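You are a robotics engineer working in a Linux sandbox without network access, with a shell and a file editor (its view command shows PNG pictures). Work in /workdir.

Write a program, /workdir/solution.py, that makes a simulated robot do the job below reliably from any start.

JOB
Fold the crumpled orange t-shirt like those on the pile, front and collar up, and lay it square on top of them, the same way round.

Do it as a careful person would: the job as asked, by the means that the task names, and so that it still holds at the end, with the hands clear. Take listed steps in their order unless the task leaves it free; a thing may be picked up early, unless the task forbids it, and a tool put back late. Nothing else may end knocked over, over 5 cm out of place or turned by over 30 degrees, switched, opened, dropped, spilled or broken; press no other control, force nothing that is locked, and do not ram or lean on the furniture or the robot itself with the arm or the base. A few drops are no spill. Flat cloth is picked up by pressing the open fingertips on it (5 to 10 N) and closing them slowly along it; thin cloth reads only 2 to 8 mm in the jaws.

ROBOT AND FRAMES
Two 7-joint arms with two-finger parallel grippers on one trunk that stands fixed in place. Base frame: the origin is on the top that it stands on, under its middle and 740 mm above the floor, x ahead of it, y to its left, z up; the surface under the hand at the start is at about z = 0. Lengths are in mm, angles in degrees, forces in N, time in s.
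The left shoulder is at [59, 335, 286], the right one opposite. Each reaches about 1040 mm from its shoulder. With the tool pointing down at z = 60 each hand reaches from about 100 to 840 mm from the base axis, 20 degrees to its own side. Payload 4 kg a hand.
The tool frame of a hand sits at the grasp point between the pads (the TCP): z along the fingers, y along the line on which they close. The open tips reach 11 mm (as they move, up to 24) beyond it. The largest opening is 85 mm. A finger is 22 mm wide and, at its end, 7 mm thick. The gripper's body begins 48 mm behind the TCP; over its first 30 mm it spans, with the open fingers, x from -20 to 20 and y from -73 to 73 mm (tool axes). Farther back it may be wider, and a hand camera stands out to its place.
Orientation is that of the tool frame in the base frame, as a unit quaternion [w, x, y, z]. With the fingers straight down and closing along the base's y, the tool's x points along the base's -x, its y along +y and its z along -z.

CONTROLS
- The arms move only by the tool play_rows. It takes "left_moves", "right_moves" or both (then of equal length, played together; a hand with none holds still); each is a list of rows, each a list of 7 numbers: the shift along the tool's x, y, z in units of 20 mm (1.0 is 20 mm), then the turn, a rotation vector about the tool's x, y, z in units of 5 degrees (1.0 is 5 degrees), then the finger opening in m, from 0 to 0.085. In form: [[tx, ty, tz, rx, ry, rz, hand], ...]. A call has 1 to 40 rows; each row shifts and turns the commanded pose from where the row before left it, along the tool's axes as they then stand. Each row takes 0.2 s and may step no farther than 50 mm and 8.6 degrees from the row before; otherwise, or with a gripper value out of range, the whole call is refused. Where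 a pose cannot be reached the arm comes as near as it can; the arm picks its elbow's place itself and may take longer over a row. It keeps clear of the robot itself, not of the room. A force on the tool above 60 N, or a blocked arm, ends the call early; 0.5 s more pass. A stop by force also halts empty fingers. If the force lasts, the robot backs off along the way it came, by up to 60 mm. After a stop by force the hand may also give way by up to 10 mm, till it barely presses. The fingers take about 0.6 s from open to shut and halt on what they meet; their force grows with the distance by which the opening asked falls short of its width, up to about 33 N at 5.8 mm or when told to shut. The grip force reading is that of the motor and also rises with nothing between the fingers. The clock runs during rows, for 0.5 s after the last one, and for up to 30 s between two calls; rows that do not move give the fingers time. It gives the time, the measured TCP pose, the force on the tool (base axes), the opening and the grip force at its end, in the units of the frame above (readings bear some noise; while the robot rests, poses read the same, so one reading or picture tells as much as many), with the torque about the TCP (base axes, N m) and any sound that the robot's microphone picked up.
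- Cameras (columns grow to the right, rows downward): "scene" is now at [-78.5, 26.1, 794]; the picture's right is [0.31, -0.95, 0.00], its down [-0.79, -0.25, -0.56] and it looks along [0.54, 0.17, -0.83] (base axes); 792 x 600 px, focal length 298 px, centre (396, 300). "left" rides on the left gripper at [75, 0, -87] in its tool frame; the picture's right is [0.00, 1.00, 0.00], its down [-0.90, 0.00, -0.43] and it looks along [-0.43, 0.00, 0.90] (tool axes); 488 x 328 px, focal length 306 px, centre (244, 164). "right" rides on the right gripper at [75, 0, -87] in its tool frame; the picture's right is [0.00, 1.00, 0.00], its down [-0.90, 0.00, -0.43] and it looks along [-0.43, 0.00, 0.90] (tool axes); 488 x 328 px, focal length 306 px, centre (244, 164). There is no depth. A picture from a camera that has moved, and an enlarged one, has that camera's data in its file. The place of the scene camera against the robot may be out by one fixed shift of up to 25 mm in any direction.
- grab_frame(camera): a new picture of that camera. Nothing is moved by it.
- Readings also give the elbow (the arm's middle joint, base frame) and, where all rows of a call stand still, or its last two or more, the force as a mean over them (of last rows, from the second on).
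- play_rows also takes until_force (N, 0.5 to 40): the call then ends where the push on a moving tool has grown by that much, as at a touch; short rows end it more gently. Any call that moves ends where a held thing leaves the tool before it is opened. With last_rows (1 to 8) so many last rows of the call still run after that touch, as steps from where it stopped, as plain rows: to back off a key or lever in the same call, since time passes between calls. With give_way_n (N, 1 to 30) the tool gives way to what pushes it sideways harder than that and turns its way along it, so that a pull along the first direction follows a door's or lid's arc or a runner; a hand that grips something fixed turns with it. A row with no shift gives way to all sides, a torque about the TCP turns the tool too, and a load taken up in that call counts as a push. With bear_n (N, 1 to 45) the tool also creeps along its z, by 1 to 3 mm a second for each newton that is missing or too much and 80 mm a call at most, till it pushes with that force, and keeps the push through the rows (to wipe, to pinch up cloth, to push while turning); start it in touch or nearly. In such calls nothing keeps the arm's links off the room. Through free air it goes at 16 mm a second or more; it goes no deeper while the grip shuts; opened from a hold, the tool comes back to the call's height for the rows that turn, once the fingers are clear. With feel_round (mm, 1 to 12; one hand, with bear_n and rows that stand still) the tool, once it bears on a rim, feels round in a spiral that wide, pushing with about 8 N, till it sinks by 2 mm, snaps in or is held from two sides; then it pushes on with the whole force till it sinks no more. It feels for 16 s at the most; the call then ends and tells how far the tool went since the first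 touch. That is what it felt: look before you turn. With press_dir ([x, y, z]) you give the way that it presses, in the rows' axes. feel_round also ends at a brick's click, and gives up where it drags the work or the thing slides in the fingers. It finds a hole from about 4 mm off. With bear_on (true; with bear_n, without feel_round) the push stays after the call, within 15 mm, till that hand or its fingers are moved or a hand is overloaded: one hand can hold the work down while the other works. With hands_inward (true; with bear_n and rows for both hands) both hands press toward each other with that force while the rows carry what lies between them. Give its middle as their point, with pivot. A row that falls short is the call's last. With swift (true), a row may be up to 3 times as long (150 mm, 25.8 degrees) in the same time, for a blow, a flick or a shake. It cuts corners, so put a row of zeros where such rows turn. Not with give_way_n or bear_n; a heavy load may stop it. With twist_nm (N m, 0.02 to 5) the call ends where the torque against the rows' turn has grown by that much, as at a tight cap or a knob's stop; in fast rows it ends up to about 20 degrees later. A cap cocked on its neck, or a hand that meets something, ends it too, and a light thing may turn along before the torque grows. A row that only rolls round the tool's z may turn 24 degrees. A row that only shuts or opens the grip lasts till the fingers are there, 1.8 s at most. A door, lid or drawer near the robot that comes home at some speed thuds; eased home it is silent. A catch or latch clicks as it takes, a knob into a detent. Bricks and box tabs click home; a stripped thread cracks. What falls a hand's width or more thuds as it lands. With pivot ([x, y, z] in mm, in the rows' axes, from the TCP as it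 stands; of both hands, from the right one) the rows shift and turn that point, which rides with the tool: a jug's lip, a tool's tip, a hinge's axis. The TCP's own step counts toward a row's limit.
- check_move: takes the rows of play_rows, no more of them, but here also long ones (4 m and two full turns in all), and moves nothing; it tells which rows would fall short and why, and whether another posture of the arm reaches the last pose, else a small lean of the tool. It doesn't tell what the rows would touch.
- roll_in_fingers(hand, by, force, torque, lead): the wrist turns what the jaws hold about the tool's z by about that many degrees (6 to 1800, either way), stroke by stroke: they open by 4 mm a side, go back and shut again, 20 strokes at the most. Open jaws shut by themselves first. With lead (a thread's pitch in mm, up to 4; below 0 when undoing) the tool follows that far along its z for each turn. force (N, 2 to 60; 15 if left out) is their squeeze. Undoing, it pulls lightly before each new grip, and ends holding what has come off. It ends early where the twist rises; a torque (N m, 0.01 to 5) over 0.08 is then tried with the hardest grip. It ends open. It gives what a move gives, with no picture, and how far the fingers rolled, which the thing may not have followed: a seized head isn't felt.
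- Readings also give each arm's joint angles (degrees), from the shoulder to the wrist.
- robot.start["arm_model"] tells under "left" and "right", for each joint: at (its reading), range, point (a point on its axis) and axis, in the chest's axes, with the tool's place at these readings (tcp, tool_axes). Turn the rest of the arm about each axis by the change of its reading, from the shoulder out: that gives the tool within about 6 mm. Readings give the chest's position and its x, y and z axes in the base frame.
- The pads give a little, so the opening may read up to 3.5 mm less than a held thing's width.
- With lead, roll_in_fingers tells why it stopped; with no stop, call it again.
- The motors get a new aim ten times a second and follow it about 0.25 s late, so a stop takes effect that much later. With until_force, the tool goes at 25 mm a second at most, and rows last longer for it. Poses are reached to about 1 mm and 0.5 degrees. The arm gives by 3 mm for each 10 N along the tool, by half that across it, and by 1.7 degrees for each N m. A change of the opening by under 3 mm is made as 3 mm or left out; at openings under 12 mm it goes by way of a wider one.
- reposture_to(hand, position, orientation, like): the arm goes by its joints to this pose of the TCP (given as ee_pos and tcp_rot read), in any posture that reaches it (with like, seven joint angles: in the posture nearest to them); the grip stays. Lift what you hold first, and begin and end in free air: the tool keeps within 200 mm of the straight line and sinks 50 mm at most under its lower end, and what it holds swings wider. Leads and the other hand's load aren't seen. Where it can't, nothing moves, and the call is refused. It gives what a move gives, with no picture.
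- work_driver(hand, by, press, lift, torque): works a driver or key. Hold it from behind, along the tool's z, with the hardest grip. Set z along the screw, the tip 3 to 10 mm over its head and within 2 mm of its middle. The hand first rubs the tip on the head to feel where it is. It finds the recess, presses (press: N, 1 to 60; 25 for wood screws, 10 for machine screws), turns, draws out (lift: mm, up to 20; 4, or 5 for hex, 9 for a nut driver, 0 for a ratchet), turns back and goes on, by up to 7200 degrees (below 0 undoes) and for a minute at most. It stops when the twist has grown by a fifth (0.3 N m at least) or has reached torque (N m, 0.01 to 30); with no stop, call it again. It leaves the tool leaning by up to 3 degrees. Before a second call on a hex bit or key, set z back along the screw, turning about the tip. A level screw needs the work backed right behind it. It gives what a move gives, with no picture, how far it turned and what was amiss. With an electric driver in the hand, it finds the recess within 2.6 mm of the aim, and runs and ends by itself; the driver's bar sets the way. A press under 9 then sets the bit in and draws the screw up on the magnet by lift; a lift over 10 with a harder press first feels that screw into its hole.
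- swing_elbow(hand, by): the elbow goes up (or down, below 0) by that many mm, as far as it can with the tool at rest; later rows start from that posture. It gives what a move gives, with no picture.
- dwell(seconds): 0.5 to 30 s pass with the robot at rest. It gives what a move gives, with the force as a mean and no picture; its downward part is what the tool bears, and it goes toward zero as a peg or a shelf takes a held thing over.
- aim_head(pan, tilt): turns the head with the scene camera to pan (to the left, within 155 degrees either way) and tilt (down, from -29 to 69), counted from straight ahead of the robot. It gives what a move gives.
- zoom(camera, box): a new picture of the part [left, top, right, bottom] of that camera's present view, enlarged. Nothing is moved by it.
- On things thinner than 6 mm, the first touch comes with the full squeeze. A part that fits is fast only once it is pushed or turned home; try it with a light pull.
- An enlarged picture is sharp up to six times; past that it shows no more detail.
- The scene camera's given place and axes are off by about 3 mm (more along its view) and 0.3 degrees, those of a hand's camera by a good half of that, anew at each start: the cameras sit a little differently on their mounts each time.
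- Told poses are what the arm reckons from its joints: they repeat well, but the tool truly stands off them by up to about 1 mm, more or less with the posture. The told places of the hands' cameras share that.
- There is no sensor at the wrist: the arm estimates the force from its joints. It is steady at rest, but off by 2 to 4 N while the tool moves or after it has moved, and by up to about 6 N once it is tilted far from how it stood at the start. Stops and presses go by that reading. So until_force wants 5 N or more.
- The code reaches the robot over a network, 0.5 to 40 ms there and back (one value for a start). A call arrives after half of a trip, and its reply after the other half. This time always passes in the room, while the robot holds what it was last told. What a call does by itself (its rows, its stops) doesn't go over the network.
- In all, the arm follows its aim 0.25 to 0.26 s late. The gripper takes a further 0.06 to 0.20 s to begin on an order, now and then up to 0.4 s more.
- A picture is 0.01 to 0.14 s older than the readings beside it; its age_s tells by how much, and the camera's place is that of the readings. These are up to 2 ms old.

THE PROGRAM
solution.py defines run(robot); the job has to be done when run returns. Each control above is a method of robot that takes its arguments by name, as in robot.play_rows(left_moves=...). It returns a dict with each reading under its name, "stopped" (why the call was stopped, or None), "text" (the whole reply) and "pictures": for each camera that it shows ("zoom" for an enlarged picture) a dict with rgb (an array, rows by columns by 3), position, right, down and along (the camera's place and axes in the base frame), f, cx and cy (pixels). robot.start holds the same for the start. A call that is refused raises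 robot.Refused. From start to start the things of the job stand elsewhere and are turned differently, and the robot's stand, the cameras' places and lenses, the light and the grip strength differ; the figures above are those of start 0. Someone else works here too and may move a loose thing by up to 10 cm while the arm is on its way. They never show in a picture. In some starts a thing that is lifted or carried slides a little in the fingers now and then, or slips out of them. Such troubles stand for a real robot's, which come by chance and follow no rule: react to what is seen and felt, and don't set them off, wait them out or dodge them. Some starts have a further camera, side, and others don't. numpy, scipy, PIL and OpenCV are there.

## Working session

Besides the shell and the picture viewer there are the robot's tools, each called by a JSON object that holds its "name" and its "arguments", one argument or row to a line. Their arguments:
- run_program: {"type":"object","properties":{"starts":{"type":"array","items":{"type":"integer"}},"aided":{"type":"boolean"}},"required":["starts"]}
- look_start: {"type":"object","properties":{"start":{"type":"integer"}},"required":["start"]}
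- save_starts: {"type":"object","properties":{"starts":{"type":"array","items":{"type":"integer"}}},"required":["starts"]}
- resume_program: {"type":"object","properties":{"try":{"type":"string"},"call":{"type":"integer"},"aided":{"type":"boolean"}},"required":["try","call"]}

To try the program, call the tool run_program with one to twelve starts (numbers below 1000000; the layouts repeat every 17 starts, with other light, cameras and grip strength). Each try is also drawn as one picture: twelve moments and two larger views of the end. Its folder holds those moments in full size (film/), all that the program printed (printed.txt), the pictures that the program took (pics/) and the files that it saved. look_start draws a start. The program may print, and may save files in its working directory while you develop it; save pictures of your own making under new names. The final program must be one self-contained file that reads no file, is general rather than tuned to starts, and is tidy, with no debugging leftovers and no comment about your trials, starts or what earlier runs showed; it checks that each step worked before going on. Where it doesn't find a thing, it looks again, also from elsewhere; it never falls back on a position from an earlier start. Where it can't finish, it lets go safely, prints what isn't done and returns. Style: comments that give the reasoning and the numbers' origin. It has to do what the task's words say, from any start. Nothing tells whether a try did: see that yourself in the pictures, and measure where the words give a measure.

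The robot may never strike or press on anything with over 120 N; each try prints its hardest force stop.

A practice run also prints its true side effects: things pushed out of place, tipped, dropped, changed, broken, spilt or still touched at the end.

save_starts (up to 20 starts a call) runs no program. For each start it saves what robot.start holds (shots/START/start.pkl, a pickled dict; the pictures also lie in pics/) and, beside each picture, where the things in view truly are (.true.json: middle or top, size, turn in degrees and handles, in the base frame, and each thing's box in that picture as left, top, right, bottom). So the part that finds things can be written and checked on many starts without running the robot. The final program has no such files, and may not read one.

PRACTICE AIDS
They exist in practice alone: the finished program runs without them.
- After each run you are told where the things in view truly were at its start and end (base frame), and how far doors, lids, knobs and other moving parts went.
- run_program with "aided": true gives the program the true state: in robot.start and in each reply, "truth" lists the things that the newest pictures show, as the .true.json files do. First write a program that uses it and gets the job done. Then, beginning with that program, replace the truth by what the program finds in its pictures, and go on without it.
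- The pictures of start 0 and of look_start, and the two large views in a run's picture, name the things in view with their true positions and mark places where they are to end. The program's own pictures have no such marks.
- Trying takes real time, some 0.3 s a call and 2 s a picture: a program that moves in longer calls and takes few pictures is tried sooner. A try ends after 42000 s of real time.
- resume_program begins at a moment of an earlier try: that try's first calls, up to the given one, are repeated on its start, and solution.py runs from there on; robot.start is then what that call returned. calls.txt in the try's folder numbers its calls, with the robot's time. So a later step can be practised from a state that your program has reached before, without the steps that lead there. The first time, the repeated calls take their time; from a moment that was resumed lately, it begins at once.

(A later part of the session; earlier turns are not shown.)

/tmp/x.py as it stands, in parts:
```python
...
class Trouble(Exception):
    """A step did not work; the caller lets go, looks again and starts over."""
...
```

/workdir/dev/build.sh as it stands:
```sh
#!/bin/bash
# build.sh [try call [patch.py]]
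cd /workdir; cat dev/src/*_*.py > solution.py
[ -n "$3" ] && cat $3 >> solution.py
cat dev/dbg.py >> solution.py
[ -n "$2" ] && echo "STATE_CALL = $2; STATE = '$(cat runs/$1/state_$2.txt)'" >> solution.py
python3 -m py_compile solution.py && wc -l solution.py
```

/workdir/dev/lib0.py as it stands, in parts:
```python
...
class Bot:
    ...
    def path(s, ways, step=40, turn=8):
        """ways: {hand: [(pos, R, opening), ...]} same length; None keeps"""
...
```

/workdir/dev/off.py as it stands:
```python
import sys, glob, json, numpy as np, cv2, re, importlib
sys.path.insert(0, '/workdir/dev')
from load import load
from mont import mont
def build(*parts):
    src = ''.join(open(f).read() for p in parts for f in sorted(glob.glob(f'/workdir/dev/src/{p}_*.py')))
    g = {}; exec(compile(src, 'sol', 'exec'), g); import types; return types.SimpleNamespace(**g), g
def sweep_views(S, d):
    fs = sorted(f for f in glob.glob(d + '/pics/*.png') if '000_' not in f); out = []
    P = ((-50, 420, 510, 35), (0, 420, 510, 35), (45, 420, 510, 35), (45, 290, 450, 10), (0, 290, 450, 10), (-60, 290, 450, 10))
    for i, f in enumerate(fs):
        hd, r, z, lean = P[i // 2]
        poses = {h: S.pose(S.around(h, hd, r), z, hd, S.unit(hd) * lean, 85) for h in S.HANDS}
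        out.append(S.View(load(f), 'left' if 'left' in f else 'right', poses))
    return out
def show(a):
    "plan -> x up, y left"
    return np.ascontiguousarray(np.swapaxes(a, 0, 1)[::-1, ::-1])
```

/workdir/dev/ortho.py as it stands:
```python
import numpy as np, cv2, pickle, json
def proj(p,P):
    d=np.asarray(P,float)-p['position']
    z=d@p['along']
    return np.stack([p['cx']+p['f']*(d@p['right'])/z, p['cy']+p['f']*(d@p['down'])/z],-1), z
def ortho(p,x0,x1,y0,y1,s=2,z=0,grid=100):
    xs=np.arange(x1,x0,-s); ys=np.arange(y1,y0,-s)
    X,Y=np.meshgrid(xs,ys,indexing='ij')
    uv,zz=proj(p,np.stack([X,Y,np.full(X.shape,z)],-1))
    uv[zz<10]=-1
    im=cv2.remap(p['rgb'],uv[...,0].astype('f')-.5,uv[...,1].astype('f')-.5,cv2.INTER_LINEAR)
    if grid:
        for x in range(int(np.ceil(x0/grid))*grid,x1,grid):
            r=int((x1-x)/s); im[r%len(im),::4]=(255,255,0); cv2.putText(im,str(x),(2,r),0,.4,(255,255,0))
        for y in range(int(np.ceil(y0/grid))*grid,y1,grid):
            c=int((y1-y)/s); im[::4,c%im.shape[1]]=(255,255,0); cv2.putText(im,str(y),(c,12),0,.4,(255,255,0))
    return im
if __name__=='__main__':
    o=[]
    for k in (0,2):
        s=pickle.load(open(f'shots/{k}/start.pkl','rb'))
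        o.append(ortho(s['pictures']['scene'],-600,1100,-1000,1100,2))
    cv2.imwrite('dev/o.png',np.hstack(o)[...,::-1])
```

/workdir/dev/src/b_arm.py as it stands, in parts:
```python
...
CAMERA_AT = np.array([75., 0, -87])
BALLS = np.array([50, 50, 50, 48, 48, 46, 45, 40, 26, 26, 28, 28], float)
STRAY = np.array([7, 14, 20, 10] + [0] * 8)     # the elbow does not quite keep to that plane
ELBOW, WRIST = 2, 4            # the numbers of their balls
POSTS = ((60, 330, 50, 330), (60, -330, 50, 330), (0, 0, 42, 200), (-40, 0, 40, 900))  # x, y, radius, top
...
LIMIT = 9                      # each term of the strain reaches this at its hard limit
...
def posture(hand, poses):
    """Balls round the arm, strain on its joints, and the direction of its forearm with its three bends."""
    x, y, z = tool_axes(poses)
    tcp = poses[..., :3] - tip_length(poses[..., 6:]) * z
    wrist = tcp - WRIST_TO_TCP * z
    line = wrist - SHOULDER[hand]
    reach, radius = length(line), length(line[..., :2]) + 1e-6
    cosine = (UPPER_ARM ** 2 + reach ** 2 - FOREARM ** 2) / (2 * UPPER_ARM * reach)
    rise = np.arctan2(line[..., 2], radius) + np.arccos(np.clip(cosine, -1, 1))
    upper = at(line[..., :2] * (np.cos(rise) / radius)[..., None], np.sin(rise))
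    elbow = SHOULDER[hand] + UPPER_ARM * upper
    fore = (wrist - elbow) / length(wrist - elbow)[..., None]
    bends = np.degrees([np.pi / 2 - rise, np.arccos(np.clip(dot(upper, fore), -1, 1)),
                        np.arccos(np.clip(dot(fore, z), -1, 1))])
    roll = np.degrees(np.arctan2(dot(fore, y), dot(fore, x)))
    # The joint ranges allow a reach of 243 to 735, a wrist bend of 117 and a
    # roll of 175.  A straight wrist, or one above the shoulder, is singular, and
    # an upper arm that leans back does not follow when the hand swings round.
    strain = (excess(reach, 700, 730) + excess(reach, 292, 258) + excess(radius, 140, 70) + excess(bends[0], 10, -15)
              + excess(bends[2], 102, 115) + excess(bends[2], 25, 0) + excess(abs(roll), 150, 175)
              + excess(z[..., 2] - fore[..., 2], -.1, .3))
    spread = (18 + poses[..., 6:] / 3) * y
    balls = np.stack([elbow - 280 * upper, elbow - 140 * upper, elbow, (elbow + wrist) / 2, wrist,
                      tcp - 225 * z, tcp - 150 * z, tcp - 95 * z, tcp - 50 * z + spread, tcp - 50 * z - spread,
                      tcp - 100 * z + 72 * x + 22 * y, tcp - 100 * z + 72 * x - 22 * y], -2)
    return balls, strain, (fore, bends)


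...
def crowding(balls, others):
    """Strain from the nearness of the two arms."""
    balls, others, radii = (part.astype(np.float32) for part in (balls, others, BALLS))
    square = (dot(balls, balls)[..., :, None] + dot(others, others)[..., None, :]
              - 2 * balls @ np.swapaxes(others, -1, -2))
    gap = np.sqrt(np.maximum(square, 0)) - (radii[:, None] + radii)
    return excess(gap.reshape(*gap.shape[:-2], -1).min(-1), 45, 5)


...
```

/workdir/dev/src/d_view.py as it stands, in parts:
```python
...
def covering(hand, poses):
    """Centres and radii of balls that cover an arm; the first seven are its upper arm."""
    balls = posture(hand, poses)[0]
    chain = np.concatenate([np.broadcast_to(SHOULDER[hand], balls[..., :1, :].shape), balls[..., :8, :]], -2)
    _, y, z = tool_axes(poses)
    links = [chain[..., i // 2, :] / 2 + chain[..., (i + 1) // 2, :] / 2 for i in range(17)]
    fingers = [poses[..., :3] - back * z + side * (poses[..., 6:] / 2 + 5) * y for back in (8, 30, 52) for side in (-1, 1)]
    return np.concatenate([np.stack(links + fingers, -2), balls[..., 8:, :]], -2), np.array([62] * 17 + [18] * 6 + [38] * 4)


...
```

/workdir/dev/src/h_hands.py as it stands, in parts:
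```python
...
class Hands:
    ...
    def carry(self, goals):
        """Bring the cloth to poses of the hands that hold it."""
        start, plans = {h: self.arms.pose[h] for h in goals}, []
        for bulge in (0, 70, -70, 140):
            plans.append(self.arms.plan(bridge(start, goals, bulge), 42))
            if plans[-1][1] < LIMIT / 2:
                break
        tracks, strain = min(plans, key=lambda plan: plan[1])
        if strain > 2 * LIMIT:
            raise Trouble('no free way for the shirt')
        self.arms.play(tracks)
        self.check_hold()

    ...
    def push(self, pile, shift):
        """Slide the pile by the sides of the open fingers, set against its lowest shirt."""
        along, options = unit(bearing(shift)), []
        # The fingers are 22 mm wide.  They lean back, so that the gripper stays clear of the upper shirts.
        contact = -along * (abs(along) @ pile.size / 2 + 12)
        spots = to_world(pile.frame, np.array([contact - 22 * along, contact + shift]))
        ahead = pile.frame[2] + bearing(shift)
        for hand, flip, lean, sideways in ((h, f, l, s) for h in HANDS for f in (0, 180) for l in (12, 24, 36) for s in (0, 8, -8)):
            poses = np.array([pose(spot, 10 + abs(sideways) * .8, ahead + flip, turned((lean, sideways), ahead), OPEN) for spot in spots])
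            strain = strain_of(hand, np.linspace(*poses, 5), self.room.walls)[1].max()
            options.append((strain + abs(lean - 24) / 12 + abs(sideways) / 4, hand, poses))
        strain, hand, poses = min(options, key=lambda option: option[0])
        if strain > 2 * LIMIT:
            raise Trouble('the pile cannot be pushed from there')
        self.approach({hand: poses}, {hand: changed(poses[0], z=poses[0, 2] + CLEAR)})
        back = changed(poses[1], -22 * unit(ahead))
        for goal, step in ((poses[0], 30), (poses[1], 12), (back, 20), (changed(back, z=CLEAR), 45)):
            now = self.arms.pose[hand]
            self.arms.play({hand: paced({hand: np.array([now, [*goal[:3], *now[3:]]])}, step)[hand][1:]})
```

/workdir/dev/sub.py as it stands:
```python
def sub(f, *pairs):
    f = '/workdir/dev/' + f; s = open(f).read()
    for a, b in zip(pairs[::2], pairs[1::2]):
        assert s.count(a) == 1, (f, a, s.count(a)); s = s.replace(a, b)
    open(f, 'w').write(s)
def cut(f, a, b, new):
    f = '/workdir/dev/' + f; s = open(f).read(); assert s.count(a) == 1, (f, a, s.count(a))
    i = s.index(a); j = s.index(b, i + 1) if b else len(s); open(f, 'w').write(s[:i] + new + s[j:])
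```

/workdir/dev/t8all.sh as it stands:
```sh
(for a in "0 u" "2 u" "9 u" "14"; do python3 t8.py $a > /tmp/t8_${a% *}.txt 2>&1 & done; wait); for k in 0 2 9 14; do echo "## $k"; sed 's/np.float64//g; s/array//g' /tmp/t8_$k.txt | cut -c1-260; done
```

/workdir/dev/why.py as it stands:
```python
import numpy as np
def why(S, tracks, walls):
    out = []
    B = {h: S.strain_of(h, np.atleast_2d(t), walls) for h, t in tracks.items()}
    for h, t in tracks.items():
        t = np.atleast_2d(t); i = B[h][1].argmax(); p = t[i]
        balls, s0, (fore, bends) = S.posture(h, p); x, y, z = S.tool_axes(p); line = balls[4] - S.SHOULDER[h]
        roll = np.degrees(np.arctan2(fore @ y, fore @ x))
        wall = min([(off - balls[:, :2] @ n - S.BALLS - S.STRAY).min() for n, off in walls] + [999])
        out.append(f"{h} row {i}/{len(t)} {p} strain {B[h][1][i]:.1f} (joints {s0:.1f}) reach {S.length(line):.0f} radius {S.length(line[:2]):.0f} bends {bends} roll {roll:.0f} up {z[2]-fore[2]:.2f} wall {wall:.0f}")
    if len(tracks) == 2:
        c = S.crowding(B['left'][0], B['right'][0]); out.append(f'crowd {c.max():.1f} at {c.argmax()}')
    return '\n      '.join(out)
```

```bash
cd /workdir/dev; cat > /tmp/e.py <<'EOF'
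import sys; sys.path.insert(0,'/workdir/dev')
from sub import *
sub('src/b_arm.py',
 "BALLS = np.array([50, 50, 50, 48, 48, 46, 45, 40, 26, 26, 28, 28], float)\nSTRAY = np.array([7, 14, 20, 10] + [0] * 8) ",
 "BALLS = np.array([50, 50, 50, 48, 48, 48, 46, 45, 40, 26, 26, 28, 28], float)\nSTRAY = np.array([7, 14, 20, 14, 7] + [0] * 8) ",
 "ELBOW, WRIST = 2, 4 ", "ELBOW, WRIST = 2, 5 ",
 "elbow, (elbow + wrist) / 2, wrist,", "elbow, elbow + 105 * fore, elbow + 210 * fore, wrist,",
 "for part in (balls, others, BALLS))", "for part in (balls, others, BALLS + STRAY))")
sub('src/d_view.py',
 "balls[..., :8, :]], -2)", "balls[..., :9, :]], -2)", "for i in range(17)]", "for i in range(19)]",
 "balls[..., 8:, :]], -2), np.array([62] * 17", "balls[..., 9:, :]], -2), np.array([62] * 19")
sub('src/h_hands.py', "for l in (12, 24, 36) for s in (0, 8, -8)):", "for l in (12, 24, 36, 48) for s in (0, 7, -7, 14, -14)):",
 "        if strain > 2 * LIMIT:\n            raise Trouble('the pile cannot", "        if strain > 2 * LIMIT:\n            raise Trouble('the pile cannot")
sub('why.py', "balls[4] - S", "balls[5] - S")
EOF
python3 /tmp/e.py; (time WHY=12 bash t8all.sh) 2>&1 | cut -c1-220 | grep -v "^   look"
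```

```text
## 0
{'frame': ([656., 484.,  46.]), 'size': ([195., 231.]), 'top': (35.0)} {'shift': ([0., 0.]), 'side': 1, 'flat': ([245.,  26., 324.]), 'drags': {'left': ([336., 565., 194.]), 'right': ([189.,  19., 306.])}, 'spread': ([17
heap True rating 0.4 plans [0.0, 0.1, 0.2] t 65.2 -> 83.4 cpu 0.3  wall 178(approach) arm 176(approach) lim 15(carryl6) err 0 repost 0
tip True rating 0.4 plans [0.0, 0.6, 0.2] t 89.5 -> 106.9 cpu 0.2  wall 162(approach) arm 142(approach) lim 13(carryl6) err 0 repost 1
spread True rating 0.5 plans [0.0, 0.0, 0.4] t 109.0 -> 124.2 cpu 0.5  wall 155(release) arm 136(approach) lim 9(releasel4) err 0 repost 0
spread True rating 1.0 plans [0.0, 0.1, 0.3] t 126.7 -> 144.0 cpu 0.5  wall 80(approach) arm 183(release) lim 8(pinchl4) err 0 repost 0
hem False rating 113.5 plans [] t 146.5 -> 146.5 cpu 0.0 
hem False rating 113.5 plans [] t 146.5 -> 146.5 cpu 0.0 
hem True rating 1.8 plans [0.0, 1.0, 0.9] t 146.5 -> 169.1 cpu 0.4  wall 104(approach) arm 104(lead) lim 10(leadl4) err 0 repost 2
hem True rating 3.0 plans [2.3, 0.3, 0.9] t 175.4 -> 204.6 cpu 0.5  wall 193(carry) arm 48(pinch) lim 9(leadl4) err 0 repost 2
side True rating 0.0 plans [0.0, 0.0] t 219.9 -> 235.0 cpu 0.3  wall 191(approach) arm 175(approach) lim 22(approachl6) err 0 repost 1
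side True rating 0.9 plans [0.0, 0.2] t 237.3 -> 251.8 cpu 0.3  wall 176(approach) arm 121(approach) lim 13(leadl4) err 0 repost 1
tow True rating 3.5 plans [2.2, 1.1] t 254.1 -> 265.4 cpu 0.3  wall 184(approach) arm 78(pinch) lim 9(releaser4) err 0 repost 0
half True rating 3.6 plans [2.5, 0.3] t 268.5 -> 284.2 cpu 0.3  wall 198(lead) arm 43(approach) lim 0(leadl7) err 0 repost 1
   WHY approach 24.1 left row 22/34 [311.  -5. 190.   5.  19. -19.  61.] strain 1.1 (joints 0.7) reach 333 radius 270 bends [  7. 129.  19.] roll 78 up -0.18 wall 176
      right row 27/34 [281. -44. 182. -36. -52.  27.  58.] strain 6.5 (joints 6.5) reach 499 radius 495 bends [44. 96. 90.] roll -36 up 0.24 wall 660
      crowd 97.9 at 19
stack True rating 11.8 plans [24.1, 0.9, 0.6, 0.2, 0.1] t 295.4 -> 318.3 cpu 0.5  wall 172(lead) arm 60(approach) lim 3(pinchr4) err 0 repost 1
end 325.0 21.886321975 [655. 484.  46.]  wall 192(look_at) arm 124(look_at) lim 32(look_atl7) err 0 repost 1
## 2
{'frame': ([ 131., -553.,  -89.]), 'size': ([196., 232.]), 'top': (33.90317590935367)} {'shift': ([  0., 120.]), 'side': -1, 'flat': ([406., 124., 170.]), 'drags': {'left': ([434., 110., 184.]), 'right': ([ 476., -394., 
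heap True rating 0.5 plans [0.0, 0.7, 0.0] t 50.2 -> 72.8 cpu 0.4  wall 131(release) arm 166(approach) lim 11(pinchr4) err 0 repost 1
tip True rating 0.1 plans [0.1, 0.0, 0.0] t 79.1 -> 94.5 cpu 0.3  wall 131(release) arm 253(approach) lim 15(carryr6) err 0 repost 0
spread True rating 2.3 plans [0.0, 0.4, 1.5] t 97.8 -> 117.4 cpu 0.5  wall 59(carry) arm 224(release) lim 8(releaser4) err 0 repost 1
spread True rating 2.4 plans [3.3, 1.0, 0.8] t 119.9 -> 148.4 cpu 0.6  wall 49(stretch) arm -5(carry) lim 2(releaser4) err 0 repost 1
hem True rating 1.2 plans [0.0, 2.2, 0.4] t 161.3 -> 183.3 cpu 0.4  wall 62(approach) arm 72(carry) lim 10(releasel4) err 0 repost 1
hem True rating 1.5 plans [1.0, 1.2, 0.3] t 186.6 -> 215.8 cpu 0.5  wall 90(pinch) arm 2(lead) lim 0(carryr6) err 1 repost 2
side True rating 3.2 plans [0.4, 1.0] t 227.6 -> 241.5 cpu 0.3  wall 171(approach) arm 74(approach) lim 9(leadr4) err 0 repost 1
side True rating 0.1 plans [0.0, 0.1] t 246.6 -> 261.3 cpu 0.3  wall 47(pinch) arm 200(approach) lim 18(releaser4) err 0 repost 1
   WHY approach 34.7 left row 20/33 [ 261. -266.   98. -190.   12.   -9.   39.] strain 0.0 (joints 0.0) reach 578 radius 563 bends [45. 77. 48.] roll -106 up -0.44 wall 383
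      right row 12/33 [ 335. -130.  410.  -99.   41.    7.   85.] strain 50.3 (joints 50.3) reach 405 radius 177 bends [-19. 115.  65.] roll -179 up -0.64 wall 305
      crowd 80.8 at 14
   WHY approach 39.9 left row 11/32 [ 381. -236.  164. -171.   18.  -27.   52.] strain 0.4 (joints 0.4) reach 501 radius 475 bends [33. 95. 20.] roll -102 up -0.22 wall 271
      right row 10/32 [ 335. -130.  410.  -99.   11.   27.   85.] strain 7.5 (joints 7.5) reach 459 radius 220 bends [-13. 104.  71.] roll -109 up -0.84 wall 267
      crowd 50.5 at 11
half True rating 0.4 plans [5.8, 5.8, 5.8, 34.7, 7.9, 39.9, 5.8, 5.8, 5.8, 0.2] t 263.4 -> 275.5 cpu 0.5  wall 86(release) arm 25(approach) lim 17(approachr6) err 0 repost 0
push [  0. 120.] [0.0, 0.2, 0.1] 295.8  wall 110(look_at) arm 59(look_at) lim 11(pushr4) err 0 repost 2
stack True rating 3.0 plans [0.5, 0.0, 0.5, 0.6] t 297.7 -> 320.8 cpu 0.5  wall 54(approach) arm 45(lead) lim 13(pinchl4) err 0 repost 1
push [   0. -126.] [0.0, 0.0, 0.0] 338.9  wall 82(approach) arm 122(look_at) lim 24(look_atr6) err 0 repost 2
end 341.0 25.587874403 [ 123. -555.  -89.]  wall 221(look_at) arm 154(look_at) lim 17(look_atr6) err 0 repost 0
## 9
{'frame': ([  82., -501.,  -89.]), 'size': ([196., 234.]), 'top': (31.628540659256778)} {'shift': ([  0., 200.]), 'side': -1, 'flat': ([364., 180., 170.]), 'drags': {'left': ([406.,  96., 184.]), 'right': ([ 441., -429.,
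heap True rating 0.6 plans [0.7, 0.9, 0.1] t 50.6 -> 69.6 cpu 0.3  wall 114(approach) arm 121(approach) lim 13(carryr6) err 0 repost 0
tip True rating 0.2 plans [0.1, 1.1, 0.1] t 78.5 -> 93.5 cpu 0.3  wall 114(release) arm 243(carry) lim 10(carryr6) err 0 repost 0
spread True rating 4.6 plans [0.0, 3.6, 2.0] t 96.4 -> 117.6 cpu 0.5  wall 42(carry) arm 199(carry) lim 3(releaser4) err 0 repost 1
spread True rating 6.3 plans [3.9, 4.5, -0.2] t 120.3 -> 149.0 cpu 0.7  wall 32(stretch) arm 36(carry) lim 3(releaser4) err 0 repost 1
hem True rating 2.3 plans [0.0, 1.5, 0.8] t 157.7 -> 181.1 cpu 0.5  wall 46(pinch) arm 64(carry) lim 10(releasel4) err 0 repost 1
hem True rating 4.1 plans [2.2, 2.7, 1.8] t 184.0 -> 207.6 cpu 0.5  wall 81(pinch) arm 19(lead) lim 2(carryr6) err 0 repost 1
side True rating 3.8 plans [0.5, 1.1] t 220.4 -> 234.5 cpu 0.3  wall 138(approach) arm 39(pinch) lim 7(pinchl4) err 0 repost 1
side True rating 0.3 plans [0.7, 0.0] t 238.9 -> 253.8 cpu 0.3  wall 38(pinch) arm 221(approach) lim 16(approachl6) err 0 repost 1
half True rating 0.5 plans [3.1, 0.1] t 256.5 -> 272.4 cpu 0.3  wall 74(release) arm 33(approach) lim 11(releasel4) err 0 repost 1
push [  0. 200.] [0.0, 0.4, 1.6] 295.1  wall 96(look_at) arm 47(look_at) lim 4(pushr4) err 0 repost 2
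stack True rating 4.3 plans [3.4, 0.7, 0.5, 0.4] t 300.4 -> 327.1 cpu 0.5  wall 44(pinch) arm 55(carry) lim 9(pinchl4) err 0 repost 2
push [  -0. -199.] [0.1, 0.0, 0.0] 349.2  wall 65(approach) arm 104(look_at) lim 7(pushr4) err 0 repost 3
end 362.3 25.617900097 [  80. -505.  -89.]  wall 112(look_at) arm 184(look_at) lim 14(look_atr6) err 0 repost 2
## 14
{'frame': ([619., 448.,  46.]), 'size': ([194., 230.]), 'top': (35.0)} {'shift': ([0., 0.]), 'side': 1, 'flat': ([245.,   5., 326.]), 'drags': {'left': ([266., 530., 204.]), 'right': ([154., -16., 306.])}, 'spread': ([17
heap True rating 0.4 plans [0.0, 0.3, 0.2] t 65.2 -> 83.4 cpu 0.3  wall 152(release) arm 145(approach) lim 13(carryl6) err 0 repost 0
tip True rating 0.4 plans [0.0, 0.7, 0.2] t 86.5 -> 100.9 cpu 0.2  wall 152(release) arm 117(approach) lim 13(carryl6) err 0 repost 0
spread True rating 0.6 plans [0.0, 0.1, 0.6] t 103.0 -> 118.6 cpu 0.5  wall 152(pinch) arm 120(release) lim 6(releasel4) err 0 repost 0
spread True rating 0.8 plans [0.0, 0.1, 0.2] t 121.1 -> 138.4 cpu 0.6  wall 134(approach) arm 167(release) lim 10(pinchl4) err 0 repost 0
hem False rating 109.9 plans [] t 143.9 -> 143.9 cpu 0.0 
hem False rating 109.9 plans [] t 143.9 -> 143.9 cpu 0.0 
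hem True rating 2.1 plans [0.0, 0.9, 0.5] t 143.9 -> 163.7 cpu 0.4  wall 140(approach) arm 74(lead) lim 8(leadl4) err 0 repost 1
side True rating 0.0 plans [0.0, 0.0] t 167.0 -> 179.1 cpu 0.3  wall 207(approach) arm 179(approach) lim 21(approachl6) err 0 repost 0
side True rating 1.0 plans [0.0, 0.4] t 181.2 -> 192.7 cpu 0.3  wall 171(approach) arm 151(approach) lim 9(pinchl4) err 0 repost 0
tow True rating 3.3 plans [1.2, 0.8] t 197.8 -> 211.9 cpu 0.3  wall 187(approach) arm 76(pinch) lim 8(releaser4) err 0 repost 1
half True rating 2.7 plans [1.2, 0.5] t 219.2 -> 231.3 cpu 0.3  wall 196(approach) arm 76(pinch) lim 9(leadl4) err 0 repost 0
   WHY approach 22.0 left row 24/31 [272. -39. 170. -24.   8. -24.  59.] strain 0.6 (joints 0.5) reach 339 radius 287 bends [ 11. 127.  19.] roll 10 up -0.16 wall 185
      right row 25/31 [273. -82. 173. -34. -50.  20.  57.] strain 4.0 (joints 4.0) reach 490 radius 483 bends [41. 98. 88.] roll -37 up 0.17 wall 669
      crowd 47.1 at 17
stack True rating 5.4 plans [22.0, 0.9, 0.5, 0.2, 0.1] t 240.3 -> 259.6 cpu 0.5  wall 140(lead) arm 82(approach) lim 3(pinchr4) err 0 repost 0
end 265.3 19.482261467 [619. 448.  46.]  wall 159(look_at) arm 141(look_at) lim 13(look_atl6) err 0 repost 1

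real	0m47.263s
user	1m28.794s
sys	0m4.040s
```

```bash
cd /workdir/dev; cp -r src src_021; bash build.sh
```

```text
1743 solution.py
```

{"name": "run_program", "arguments": {
  "starts": [0,1,2,3,5,6,9,11,14,21,29,19],
  "aided": true
}}

```text
start 0: the program ran to its end; ended at 539 s after 267 calls; force stops 0; side effects: none; picture: runs/021_start0/film.png
truly, at the start (base frame, mm): small t-shirt middle [428.0, 216.0, 24.0], its own corners (two of the hem, then the upper outer ends) [[401.0, 156.0, 1.0], [504.0, 195.0, 1.0], [391.0, 270.0, 1.0], [475.0, 189.0, 11.0]], the middle of its top edge [387.0, 221.0, 2.0], 22% lying open; folded small t-shirt middle [655.0, 484.0, 31.0], turned 46.0 degrees; folded small t-shirt middle [661.0, 489.0, 10.0], turned 44.0 degrees
truly, at the end (base frame, mm): small t-shirt middle [390.0, 214.0, 5.0], its own corners (two of the hem, then the upper outer ends) [[389.0, -65.0, 9.0], [145.0, 125.0, 7.0], [274.0, 423.0, 5.0], [569.0, 181.0, 1.0]], the middle of its top edge [514.0, 376.0, 2.0], 91% lying open; shallow wash basket middle [-211.0, 83.0, 28.0], turned 53.0 degrees

start 1: the program ran to its end; ended at 521 s after 237 calls; force stops 0; side effects: none; picture: runs/021_start1/film.png
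truly, at the start (base frame, mm): small t-shirt middle [384.0, 225.0, 24.0], its own corners (two of the hem, then the upper outer ends) [[365.0, 161.0, 1.0], [462.0, 212.0, 1.0], [341.0, 274.0, 1.0], [434.0, 203.0, 11.0]], the middle of its top edge [343.0, 224.0, 2.0], 22% lying open; folded small t-shirt middle [655.0, 484.0, 31.0], turned 46.0 degrees; folded small t-shirt middle [661.0, 489.0, 10.0], turned 44.0 degrees
truly, at the end (base frame, mm): small t-shirt middle [400.0, 227.0, 4.0], its own corners (two of the hem, then the upper outer ends) [[148.0, 114.0, 11.0], [413.0, -36.0, 11.0], [652.0, 226.0, 2.0], [257.0, 438.0, 18.0]], the middle of its top edge [501.0, 395.0, 2.0], 97% lying open; shallow wash basket middle [-211.0, 83.0, 28.0], turned 53.0 degrees

start 2: the program ran to its end; ended at 520 s after 266 calls; force stops 1, the hardest at 71 N; side effects: fd pile was pushed out of place; fd tee is still touched; picture: runs/021_start2/film.png
truly, at the start (base frame, mm): small t-shirt middle [160.0, -136.0, 24.0], its own corners (two of the hem, then the upper outer ends) [[168.0, -70.0, 1.0], [81.0, -137.0, 1.0], [210.0, -177.0, 1.0], [107.0, -122.0, 11.0]], the middle of its top edge [200.0, -129.0, 2.0], 22% lying open
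truly, at the end (base frame, mm): small t-shirt middle [443.0, -369.0, 42.0], its own corners (two of the hem, then the upper outer ends) [[497.0, -308.0, 45.0], [432.0, -503.0, 78.0], [465.0, -501.0, 56.0], [374.0, -165.0, 5.0]], the middle of its top edge [499.0, -369.0, 2.0], 25% lying open; folded small t-shirt middle [249.0, -528.0, 31.0], turned -80.0 degrees; shallow wash basket middle [459.0, 341.0, 28.0], turned -82.0 degrees; folded small t-shirt middle [242.0, -529.0, 10.0], turned -82.0 degrees

start 3: the program ran to its end; ended at 524 s after 254 calls; force stops 0; side effects: none; picture: runs/021_start3/film.png
truly, at the start (base frame, mm): small t-shirt middle [387.0, 250.0, 24.0], its own corners (two of the hem, then the upper outer ends) [[331.0, 215.0, 1.0], [438.0, 190.0, 1.0], [387.0, 316.0, 1.0], [410.0, 201.0, 11.0]], the middle of its top edge [356.0, 277.0, 2.0], 22% lying open; folded small t-shirt middle [655.0, 484.0, 31.0], turned 46.0 degrees; folded small t-shirt middle [661.0, 489.0, 10.0], turned 44.0 degrees
truly, at the end (base frame, mm): small t-shirt middle [328.0, 291.0, 5.0], its own corners (two of the hem, then the upper outer ends) [[92.0, 148.0, 4.0], [340.0, 51.0, 2.0], [525.0, 287.0, 1.0], [234.0, 443.0, 19.0]], the middle of its top edge [404.0, 473.0, 2.0], 91% lying open; shallow wash basket middle [-211.0, 83.0, 28.0], turned 53.0 degrees

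start 5: the program ran to its end; ended at 546 s after 263 calls; force stops 0; side effects: none; picture: runs/021_start5/film.png
truly, at the start (base frame, mm): small t-shirt middle [361.0, 213.0, 24.0], its own corners (two of the hem, then the upper outer ends) [[331.0, 154.0, 1.0], [435.0, 187.0, 1.0], [327.0, 269.0, 1.0], [406.0, 183.0, 11.0]], the middle of its top edge [321.0, 220.0, 2.0], 22% lying open; folded small t-shirt middle [655.0, 484.0, 31.0], turned 46.0 degrees; folded small t-shirt middle [661.0, 489.0, 10.0], turned 44.0 degrees
truly, at the end (base frame, mm): small t-shirt middle [369.0, 321.0, 17.0], its own corners (two of the hem, then the upper outer ends) [[236.0, 564.0, 5.0], [272.0, 367.0, 10.0], [421.0, 253.0, 1.0], [444.0, 284.0, 14.0]], the middle of its top edge [415.0, 181.0, 2.0], 34% lying open

start 6: the program ran to its end; ended at 531 s after 274 calls; force stops 0; side effects: none; picture: runs/021_start6/film.png
truly, at the start (base frame, mm): small t-shirt middle [343.0, 235.0, 24.0], its own corners (two of the hem, then the upper outer ends) [[301.0, 184.0, 1.0], [410.0, 194.0, 1.0], [322.0, 297.0, 1.0], [380.0, 196.0, 11.0]], the middle of its top edge [305.0, 251.0, 2.0], 22% lying open; folded small t-shirt middle [655.0, 484.0, 31.0], turned 46.0 degrees; folded small t-shirt middle [661.0, 489.0, 10.0], turned 44.0 degrees
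truly, at the end (base frame, mm): small t-shirt middle [785.0, 395.0, 31.0], its own corners (two of the hem, then the upper outer ends) [[680.0, 376.0, 44.0], [724.0, 443.0, 73.0], [747.0, 382.0, 63.0], [894.0, 422.0, 16.0]], the middle of its top edge [764.0, 502.0, 42.0], 25% lying open; folded small t-shirt middle [655.0, 484.0, 31.0], turned 46.0 degrees; folded small t-shirt middle [661.0, 489.0, 10.0], turned 44.0 degrees

start 9: the program ran to its end; ended at 110 s after 81 calls; force stops 0; side effects: none; picture: runs/021_start9/film.png
truly, at the start (base frame, mm): small t-shirt middle [139.0, -98.0, 24.0], its own corners (two of the hem, then the upper outer ends) [[134.0, -32.0, 1.0], [62.0, -115.0, 1.0], [197.0, -128.0, 1.0], [85.0, -96.0, 11.0]], the middle of its top edge [177.0, -83.0, 2.0], 22% lying open
truly, at the end (base frame, mm): small t-shirt middle [139.0, -98.0, 24.0], its own corners (two of the hem, then the upper outer ends) [[134.0, -32.0, 1.0], [62.0, -115.0, 1.0], [197.0, -128.0, 1.0], [85.0, -96.0, 11.0]], the middle of its top edge [177.0, -83.0, 2.0], 22% lying open

start 11: the program ran to its end; ended at 521 s after 245 calls; force stops 0; side effects: none; picture: runs/021_start11/film.png
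truly, at the start (base frame, mm): small t-shirt middle [142.0, -131.0, 24.0], its own corners (two of the hem, then the upper outer ends) [[150.0, -65.0, 1.0], [63.0, -131.0, 1.0], [192.0, -173.0, 1.0], [89.0, -117.0, 11.0]], the middle of its top edge [182.0, -124.0, 2.0], 22% lying open; folded small t-shirt middle [129.0, -555.0, 31.0], turned -89.0 degrees; folded small t-shirt middle [128.0, -563.0, 10.0], turned -91.0 degrees
truly, at the end (base frame, mm): small t-shirt middle [370.0, -295.0, 29.0], its own corners (two of the hem, then the upper outer ends) [[300.0, -290.0, 62.0], [470.0, -344.0, 54.0], [465.0, -356.0, 1.0], [283.0, -267.0, 16.0]], the middle of its top edge [335.0, -280.0, 1.0], 21% lying open; folded small t-shirt middle [129.0, -555.0, 31.0], turned -89.0 degrees; folded small t-shirt middle [128.0, -563.0, 10.0], turned -91.0 degrees

start 14: the program ran to its end; ended at 544 s after 269 calls; force stops 0; side effects: fd tee is still touched; picture: runs/021_start14/film.png
truly, at the start (base frame, mm): small t-shirt middle [336.0, 188.0, 24.0], its own corners (two of the hem, then the upper outer ends) [[310.0, 127.0, 1.0], [412.0, 168.0, 1.0], [298.0, 241.0, 1.0], [383.0, 161.0, 11.0]], the middle of its top edge [295.0, 192.0, 2.0], 22% lying open; folded small t-shirt middle [619.0, 448.0, 31.0], turned 46.0 degrees; folded small t-shirt middle [626.0, 454.0, 10.0], turned 44.0 degrees
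truly, at the end (base frame, mm): small t-shirt middle [264.0, 249.0, 17.0], its own corners (two of the hem, then the upper outer ends) [[388.0, 247.0, 3.0], [231.0, 483.0, 106.0], [330.0, 187.0, 4.0], [68.0, 109.0, 8.0]], the middle of its top edge [329.0, 108.0, 2.0], 45% lying open; shallow wash basket middle [-246.0, 48.0, 28.0], turned 53.0 degrees; folded small t-shirt middle [619.0, 448.0, 31.0], turned 46.0 degrees; folded small t-shirt middle [626.0, 454.0, 10.0], turned 44.0 degrees

start 21: the program ran to its end; ended at 526 s after 247 calls; force stops 0; side effects: none; picture: runs/021_start21/film.png
truly, at the start (base frame, mm): small t-shirt middle [411.0, 237.0, 24.0], its own corners (two of the hem, then the upper outer ends) [[374.0, 181.0, 1.0], [482.0, 203.0, 1.0], [384.0, 296.0, 1.0], [452.0, 201.0, 11.0]], the middle of its top edge [372.0, 248.0, 2.0], 22% lying open; folded small t-shirt middle [655.0, 484.0, 31.0], turned 46.0 degrees; folded small t-shirt middle [661.0, 489.0, 10.0], turned 44.0 degrees
truly, at the end (base frame, mm): small t-shirt middle [287.0, 275.0, 7.0], its own corners (two of the hem, then the upper outer ends) [[437.0, 68.0, 2.0], [519.0, 373.0, 2.0], [206.0, 495.0, 13.0], [112.0, 96.0, 14.0]], the middle of its top edge [294.0, 270.0, 8.0], 72% lying open; shallow wash basket middle [-211.0, 83.0, 28.0], turned 53.0 degrees; folded small t-shirt middle [655.0, 484.0, 31.0], turned 46.0 degrees

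start 29: the program ran to its end; ended at 552 s after 276 calls; force stops 0; side effects: none; picture: runs/021_start29/film.png
truly, at the start (base frame, mm): small t-shirt middle [377.0, 169.0, 24.0], its own corners (two of the hem, then the upper outer ends) [[329.0, 124.0, 1.0], [438.0, 119.0, 1.0], [365.0, 233.0, 1.0], [409.0, 125.0, 11.0]], the middle of its top edge [342.0, 189.0, 2.0], 22% lying open; folded small t-shirt middle [655.0, 484.0, 31.0], turned 46.0 degrees; folded small t-shirt middle [661.0, 489.0, 10.0], turned 44.0 degrees
truly, at the end (base frame, mm): small t-shirt middle [350.0, 163.0, 9.0], its own corners (two of the hem, then the upper outer ends) [[600.0, 234.0, 3.0], [327.0, 396.0, 11.0], [120.0, 118.0, 1.0], [384.0, -52.0, 1.0]], the middle of its top edge [264.0, 82.0, 2.0], 70% lying open; shallow wash basket middle [-211.0, 83.0, 28.0], turned 53.0 degrees

start 19: the program ran to its end; ended at 330 s after 178 calls; force stops 0; side effects: none; picture: runs/021_start19/film.png
truly, at the start (base frame, mm): 
truly, at the end (base frame, mm): small t-shirt middle [123.0, -557.0, 54.0], its own corners (two of the hem, then the upper outer ends) [[207.0, -476.0, 52.0], [231.0, -589.0, 54.0], [150.0, -625.0, 53.0], [140.0, -494.0, 50.0]], the middle of its top edge [226.0, -540.0, 43.0], 29% lying open; folded small t-shirt middle [129.0, -555.0, 31.0], turned -78.0 degrees; folded small t-shirt middle [135.0, -554.0, 10.0], turned -81.0 degrees
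```

```bash
cd /workdir/dev; cat > sum2.sh <<'EOF'
#!/bin/bash
# one line per try: the steps done
for d in /workdir/runs/$1_start*; do echo -n "${d##*/}: "; grep -E "^-- do|too hard|Trying|Not done|capped|neat|Traceback|While|while" $d/log.txt | sed -E "s/^-- do \['([a-z]*)'\] t=([0-9]*).* rating ([0-9.]*)/\1(\3)/; s/ *\(too hard\)/X/; s/Trying again: (.{0,40}).*/[\1]/; s/^ *//" | tr '\n' ' '; echo; done
EOF
bash sum2.sh 021
```

```text
021_start0: heap(0.4) tip(0.4) spread(0.4) hem(111.4) X hem(111.4) X hem(1.8) hem(3.4) spread(3.8) spread(0.5) hem(101.9) X hem(101.9) X hem(1.8) side(3.7) side(1.0) tow(2.2) half(1.4) heap(0.4) tip(1.1) spread(0.4) spread(0.8) hem(99.1) X hem(99.1) X hem(1.8) hem(1.9) capped 
021_start1: heap(0.4) tip(0.9) spread(0.4) spread(1.1) hem(115.2) X hem(115.2) X hem(1.8) side(0.0) side(1.4) heap(0.4) tip(0.4) spread(0.4) hem(2.0) [a move ended early: a hand fell short] hem(267.4) X hem(267.4) X hem(270.4) X hem(267.4) X hem(270.4) X heap(0.4) tip(0.4) spread(0.4) spread(1.2) hem(116.4) X hem(116.4) X hem(1.8) capped 
021_start11: heap(0.8) tip(0.2) spread(2.1) spread(4.6) hem(1.2) hem(1.6) [a move ended early: stopped in row 31 (l] while letting go: a move ended early: a hand fell short hem(1.2) spread(3.1) hem(78.5) X turn(2.2) hem(1.5) side(1.8) side(0.1) heap(0.1) tip(0.1) spread(2.1) spread(3.2) hem(1.2) hem(1.5) [a move ended early: stopped in row 31 (l] while letting go: a move ended early: a hand fell short capped 
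021_start14: [a move ended early: stopped in row 5 (le] while letting go: a move ended early: stopped in row 1 (left hand): the arm was blocked; the commanded pose is now the measured one heap(0.5) tip(0.5) spread(0.6) spread(0.8) hem(111.2) X hem(111.2) X hem(2.1) hem(2.2) spread(2.6) spread(0.4) hem(111.1) X hem(111.1) X hem(2.1) side(0.0) side(1.1) tow(3.5) half(2.4) heap(0.5) tip(0.5) spread(0.5) capped 
021_start19: heap(0.8) tip(0.7) spread(2.2) spread(3.9) hem(1.2) side(1.9) side(0.6) half(0.4) stack(2.2) neat True 
021_start2: heap(0.2) tip(0.1) spread(2.1) spread(3.8) hem(1.2) side(2.4) side(0.1) half(0.2) stack(3.7) [a move ended early: stopped in row 4 (le] stack(3.5) [a move ended early: a hand fell short] while letting go: a move ended early: a hand fell short stack(3.5) [a move ended early: a hand fell short] while letting go: a move ended early: a hand fell short heap(0.1) tip(0.1) spread(2.1) hem(115.3) X hem(115.3) X hem(1.2) hem(1.5) [a move ended early: stopped in row 31 (l] while letting go: a move ended early: a hand fell short heap(0.1) capped 
021_start21: heap(0.4) tip(0.5) spread(0.4) spread(0.8) spread(5.6) hem(103.2) X hem(103.2) X hem(2.1) [a move ended early: stopped in row 17 (r] heap(0.4) tip(0.4) spread(0.5) spread(1.1) hem(119.5) X hem(119.5) X hem(2.1) side(0.1) side(2.4) heap(0.4) tip(0.5) spread(0.4) spread(1.1) capped 
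021_start29: heap(0.4) tip(0.5) spread(0.4) hem(110.1) X hem(110.1) X hem(1.7) side(0.0) side(1.0) tow(2.4) half(1.4) heap(0.4) tip(0.5) spread(0.5) spread(1.5) spread(0.5) hem(83.7) X hem(83.7) X hem(1.7) hem(2.8) [a move ended early: a hand fell short] while letting go: a move ended early: a hand fell short heap(0.4) tip(0.5) spread(0.5) hem(2.0) capped 
021_start3: heap(0.4) tip(0.5) spread(0.4) spread(1.3) hem(115.7) X hem(115.7) X hem(1.7) side(0.0) side(1.0) tow(2.3) heap(0.4) tip(0.7) spread(0.4) spread(1.1) spread(93.8) X heap(0.4) tip(0.4) spread(0.5) spread(0.5) hem(5.5) X turn(0.9) capped 
021_start5: [a move ended early: stopped in row 5 (le] while letting go: a move ended early: stopped in row 1 (left hand): the arm was blocked; the commanded pose is now the measured one heap(0.4) tip(0.5) spread(0.5) spread(1.1) hem(111.5) X hem(111.5) X hem(1.7) hem(2.7) spread(0.7) hem(6.5) X hem(6.5) side(0.1) side(3.6) tow(3.3) half(5.6) stack(9.3) [a move ended early: a hand fell short] while letting go: a move ended early: a hand fell short [no free way for the hands] heap(0.7) capped 
021_start6: heap(0.4) tip(0.4) spread(0.4) spread(1.2) hem(110.5) X hem(110.5) X hem(2.1) hem(2.2) side(0.0) side(1.0) tow(2.3) half(3.0) stack(5.4) [a move ended early: stopped in row 33 (l] [no free way for the hands] [no free way for the hands] [no free way for the hands] [no free way for the hands] [no free way for the hands] [no free way for the hands] capped 
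021_start9: [a move ended early: stopped in row 7 (le] [a move ended early: stopped in row 7 (le] [a move ended early: stopped in row 6 (le] [a move ended early: stopped in row 7 (le] [a move ended early: stopped in row 7 (ri] [a move ended early: stopped in row 7 (le] [a move ended early: stopped in row 7 (le] [a move ended early: stopped in row 7 (le] [a move ended early: stopped in row 7 (le] Not done: the shirt does not lie folded and square on the pile. 
```

```bash
cd /workdir/dev; cat steps.py; python3 steps.py 021_start0 6
```

```text
"""steps.py try [cols] [first last]: the shirt before each step, seen from above"""
from off import *
from ortho import ortho
import os
d = '/workdir/runs/' + sys.argv[1]; cols = int(sys.argv[2]) if len(sys.argv) > 2 else 5
lo, hi = (int(sys.argv[3]), int(sys.argv[4])) if len(sys.argv) > 4 else (0, 99)
L = open(d + '/log.txt').read().split('== step after call ')[1:]
files = sorted(f for f in glob.glob(d + '/pics/*.png') if '/000_' not in f); pic = dict(zip(map(int, re.findall(r'(?m)^#(\d+) pic', open(d + '/log.txt').read())), files))
ims = []; W = min(1950 // cols, 640); SZ = int(os.environ.get('SZ', 640))
sh = sorted(int(re.findall(r'shirt_(\d+)', f)[0]) for f in glob.glob(d + '/shirt_*.txt'))
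for i, blk in enumerate(L):
    if not lo <= i <= hi: continue
    c0 = int(blk.split()[0]); nxt = int(L[i + 1].split()[0]) if i + 1 < len(L) else 1e9
    s = [k for k in sh if c0 < k <= nxt]
    if not s: continue
    o = np.loadtxt(f'{d}/shirt_{s[0]}.txt').reshape(-1, 2); m = (o.max(0) + o.min(0)) / 2
    x0, x1, y0, y1 = int(m[0] - SZ / 2), int(m[0] - SZ / 2) + SZ, int(m[1] - SZ / 2), int(m[1] - SZ / 2) + SZ
    best = None
    for n, cam in re.findall(r'#(\d+) pic (left|right)', blk):
        if int(n) > s[0]: break
        f = [pic[int(n)]] if int(n) in pic else []
        if not f: continue
        im = ortho(load(f[0]), x0, x1, y0, y1, SZ / W, 4, 0).astype(int)
        sc = ((im[..., 2] < .45 * im[..., 0]) & (im[..., 0] > 40)).sum()
        if best is None or sc > 1.15 * best[0]: best = sc, im, n
    if best is None: continue
    im = np.clip(best[1][..., ::-1] * (200 / np.percentile(best[1], 97)), 0, 255).astype('u1').copy()
    px = lambda p: (int((y1 - p[1]) * W / SZ), int((x1 - p[0]) * W / SZ))
    for p in o[::3]: cv2.circle(im, px(p), 0, (255, 255, 0))
    t = re.search(r'own (\[\[.*?\]\]) neck (\[.*?\])', blk)
    if t:
        for k, p in enumerate(eval(t[1])): cv2.putText(im, str(k), (px(p)[0] - 4, px(p)[1] + 4), 0, .5, (255, 0, 0), 2)
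        cv2.putText(im, 'N', (px(eval(t[2]))[0] - 4, px(eval(t[2]))[1] + 4), 0, .5, (255, 0, 0), 2)
    for g in re.findall(r'aim \w+ \[(.*?)\]', blk): cv2.circle(im, px([float(v) for v in g.split()]), 6, (0, 0, 255), 2)
    do = ([None] + list(re.finditer(r"-- do \['(\w+)'.*", blk)))[-1]
    cv2.putText(im, f"{i} #{best[2]} {do[1] if do else ''} {'T' if 'Trying' in blk else ''} @{m.astype(int).tolist()}", (4, 14), 0, .5, (0, 255, 255), 1)
    ims.append(im)
mont(ims, '/workdir/dev/m.png', cols, W, W)
```

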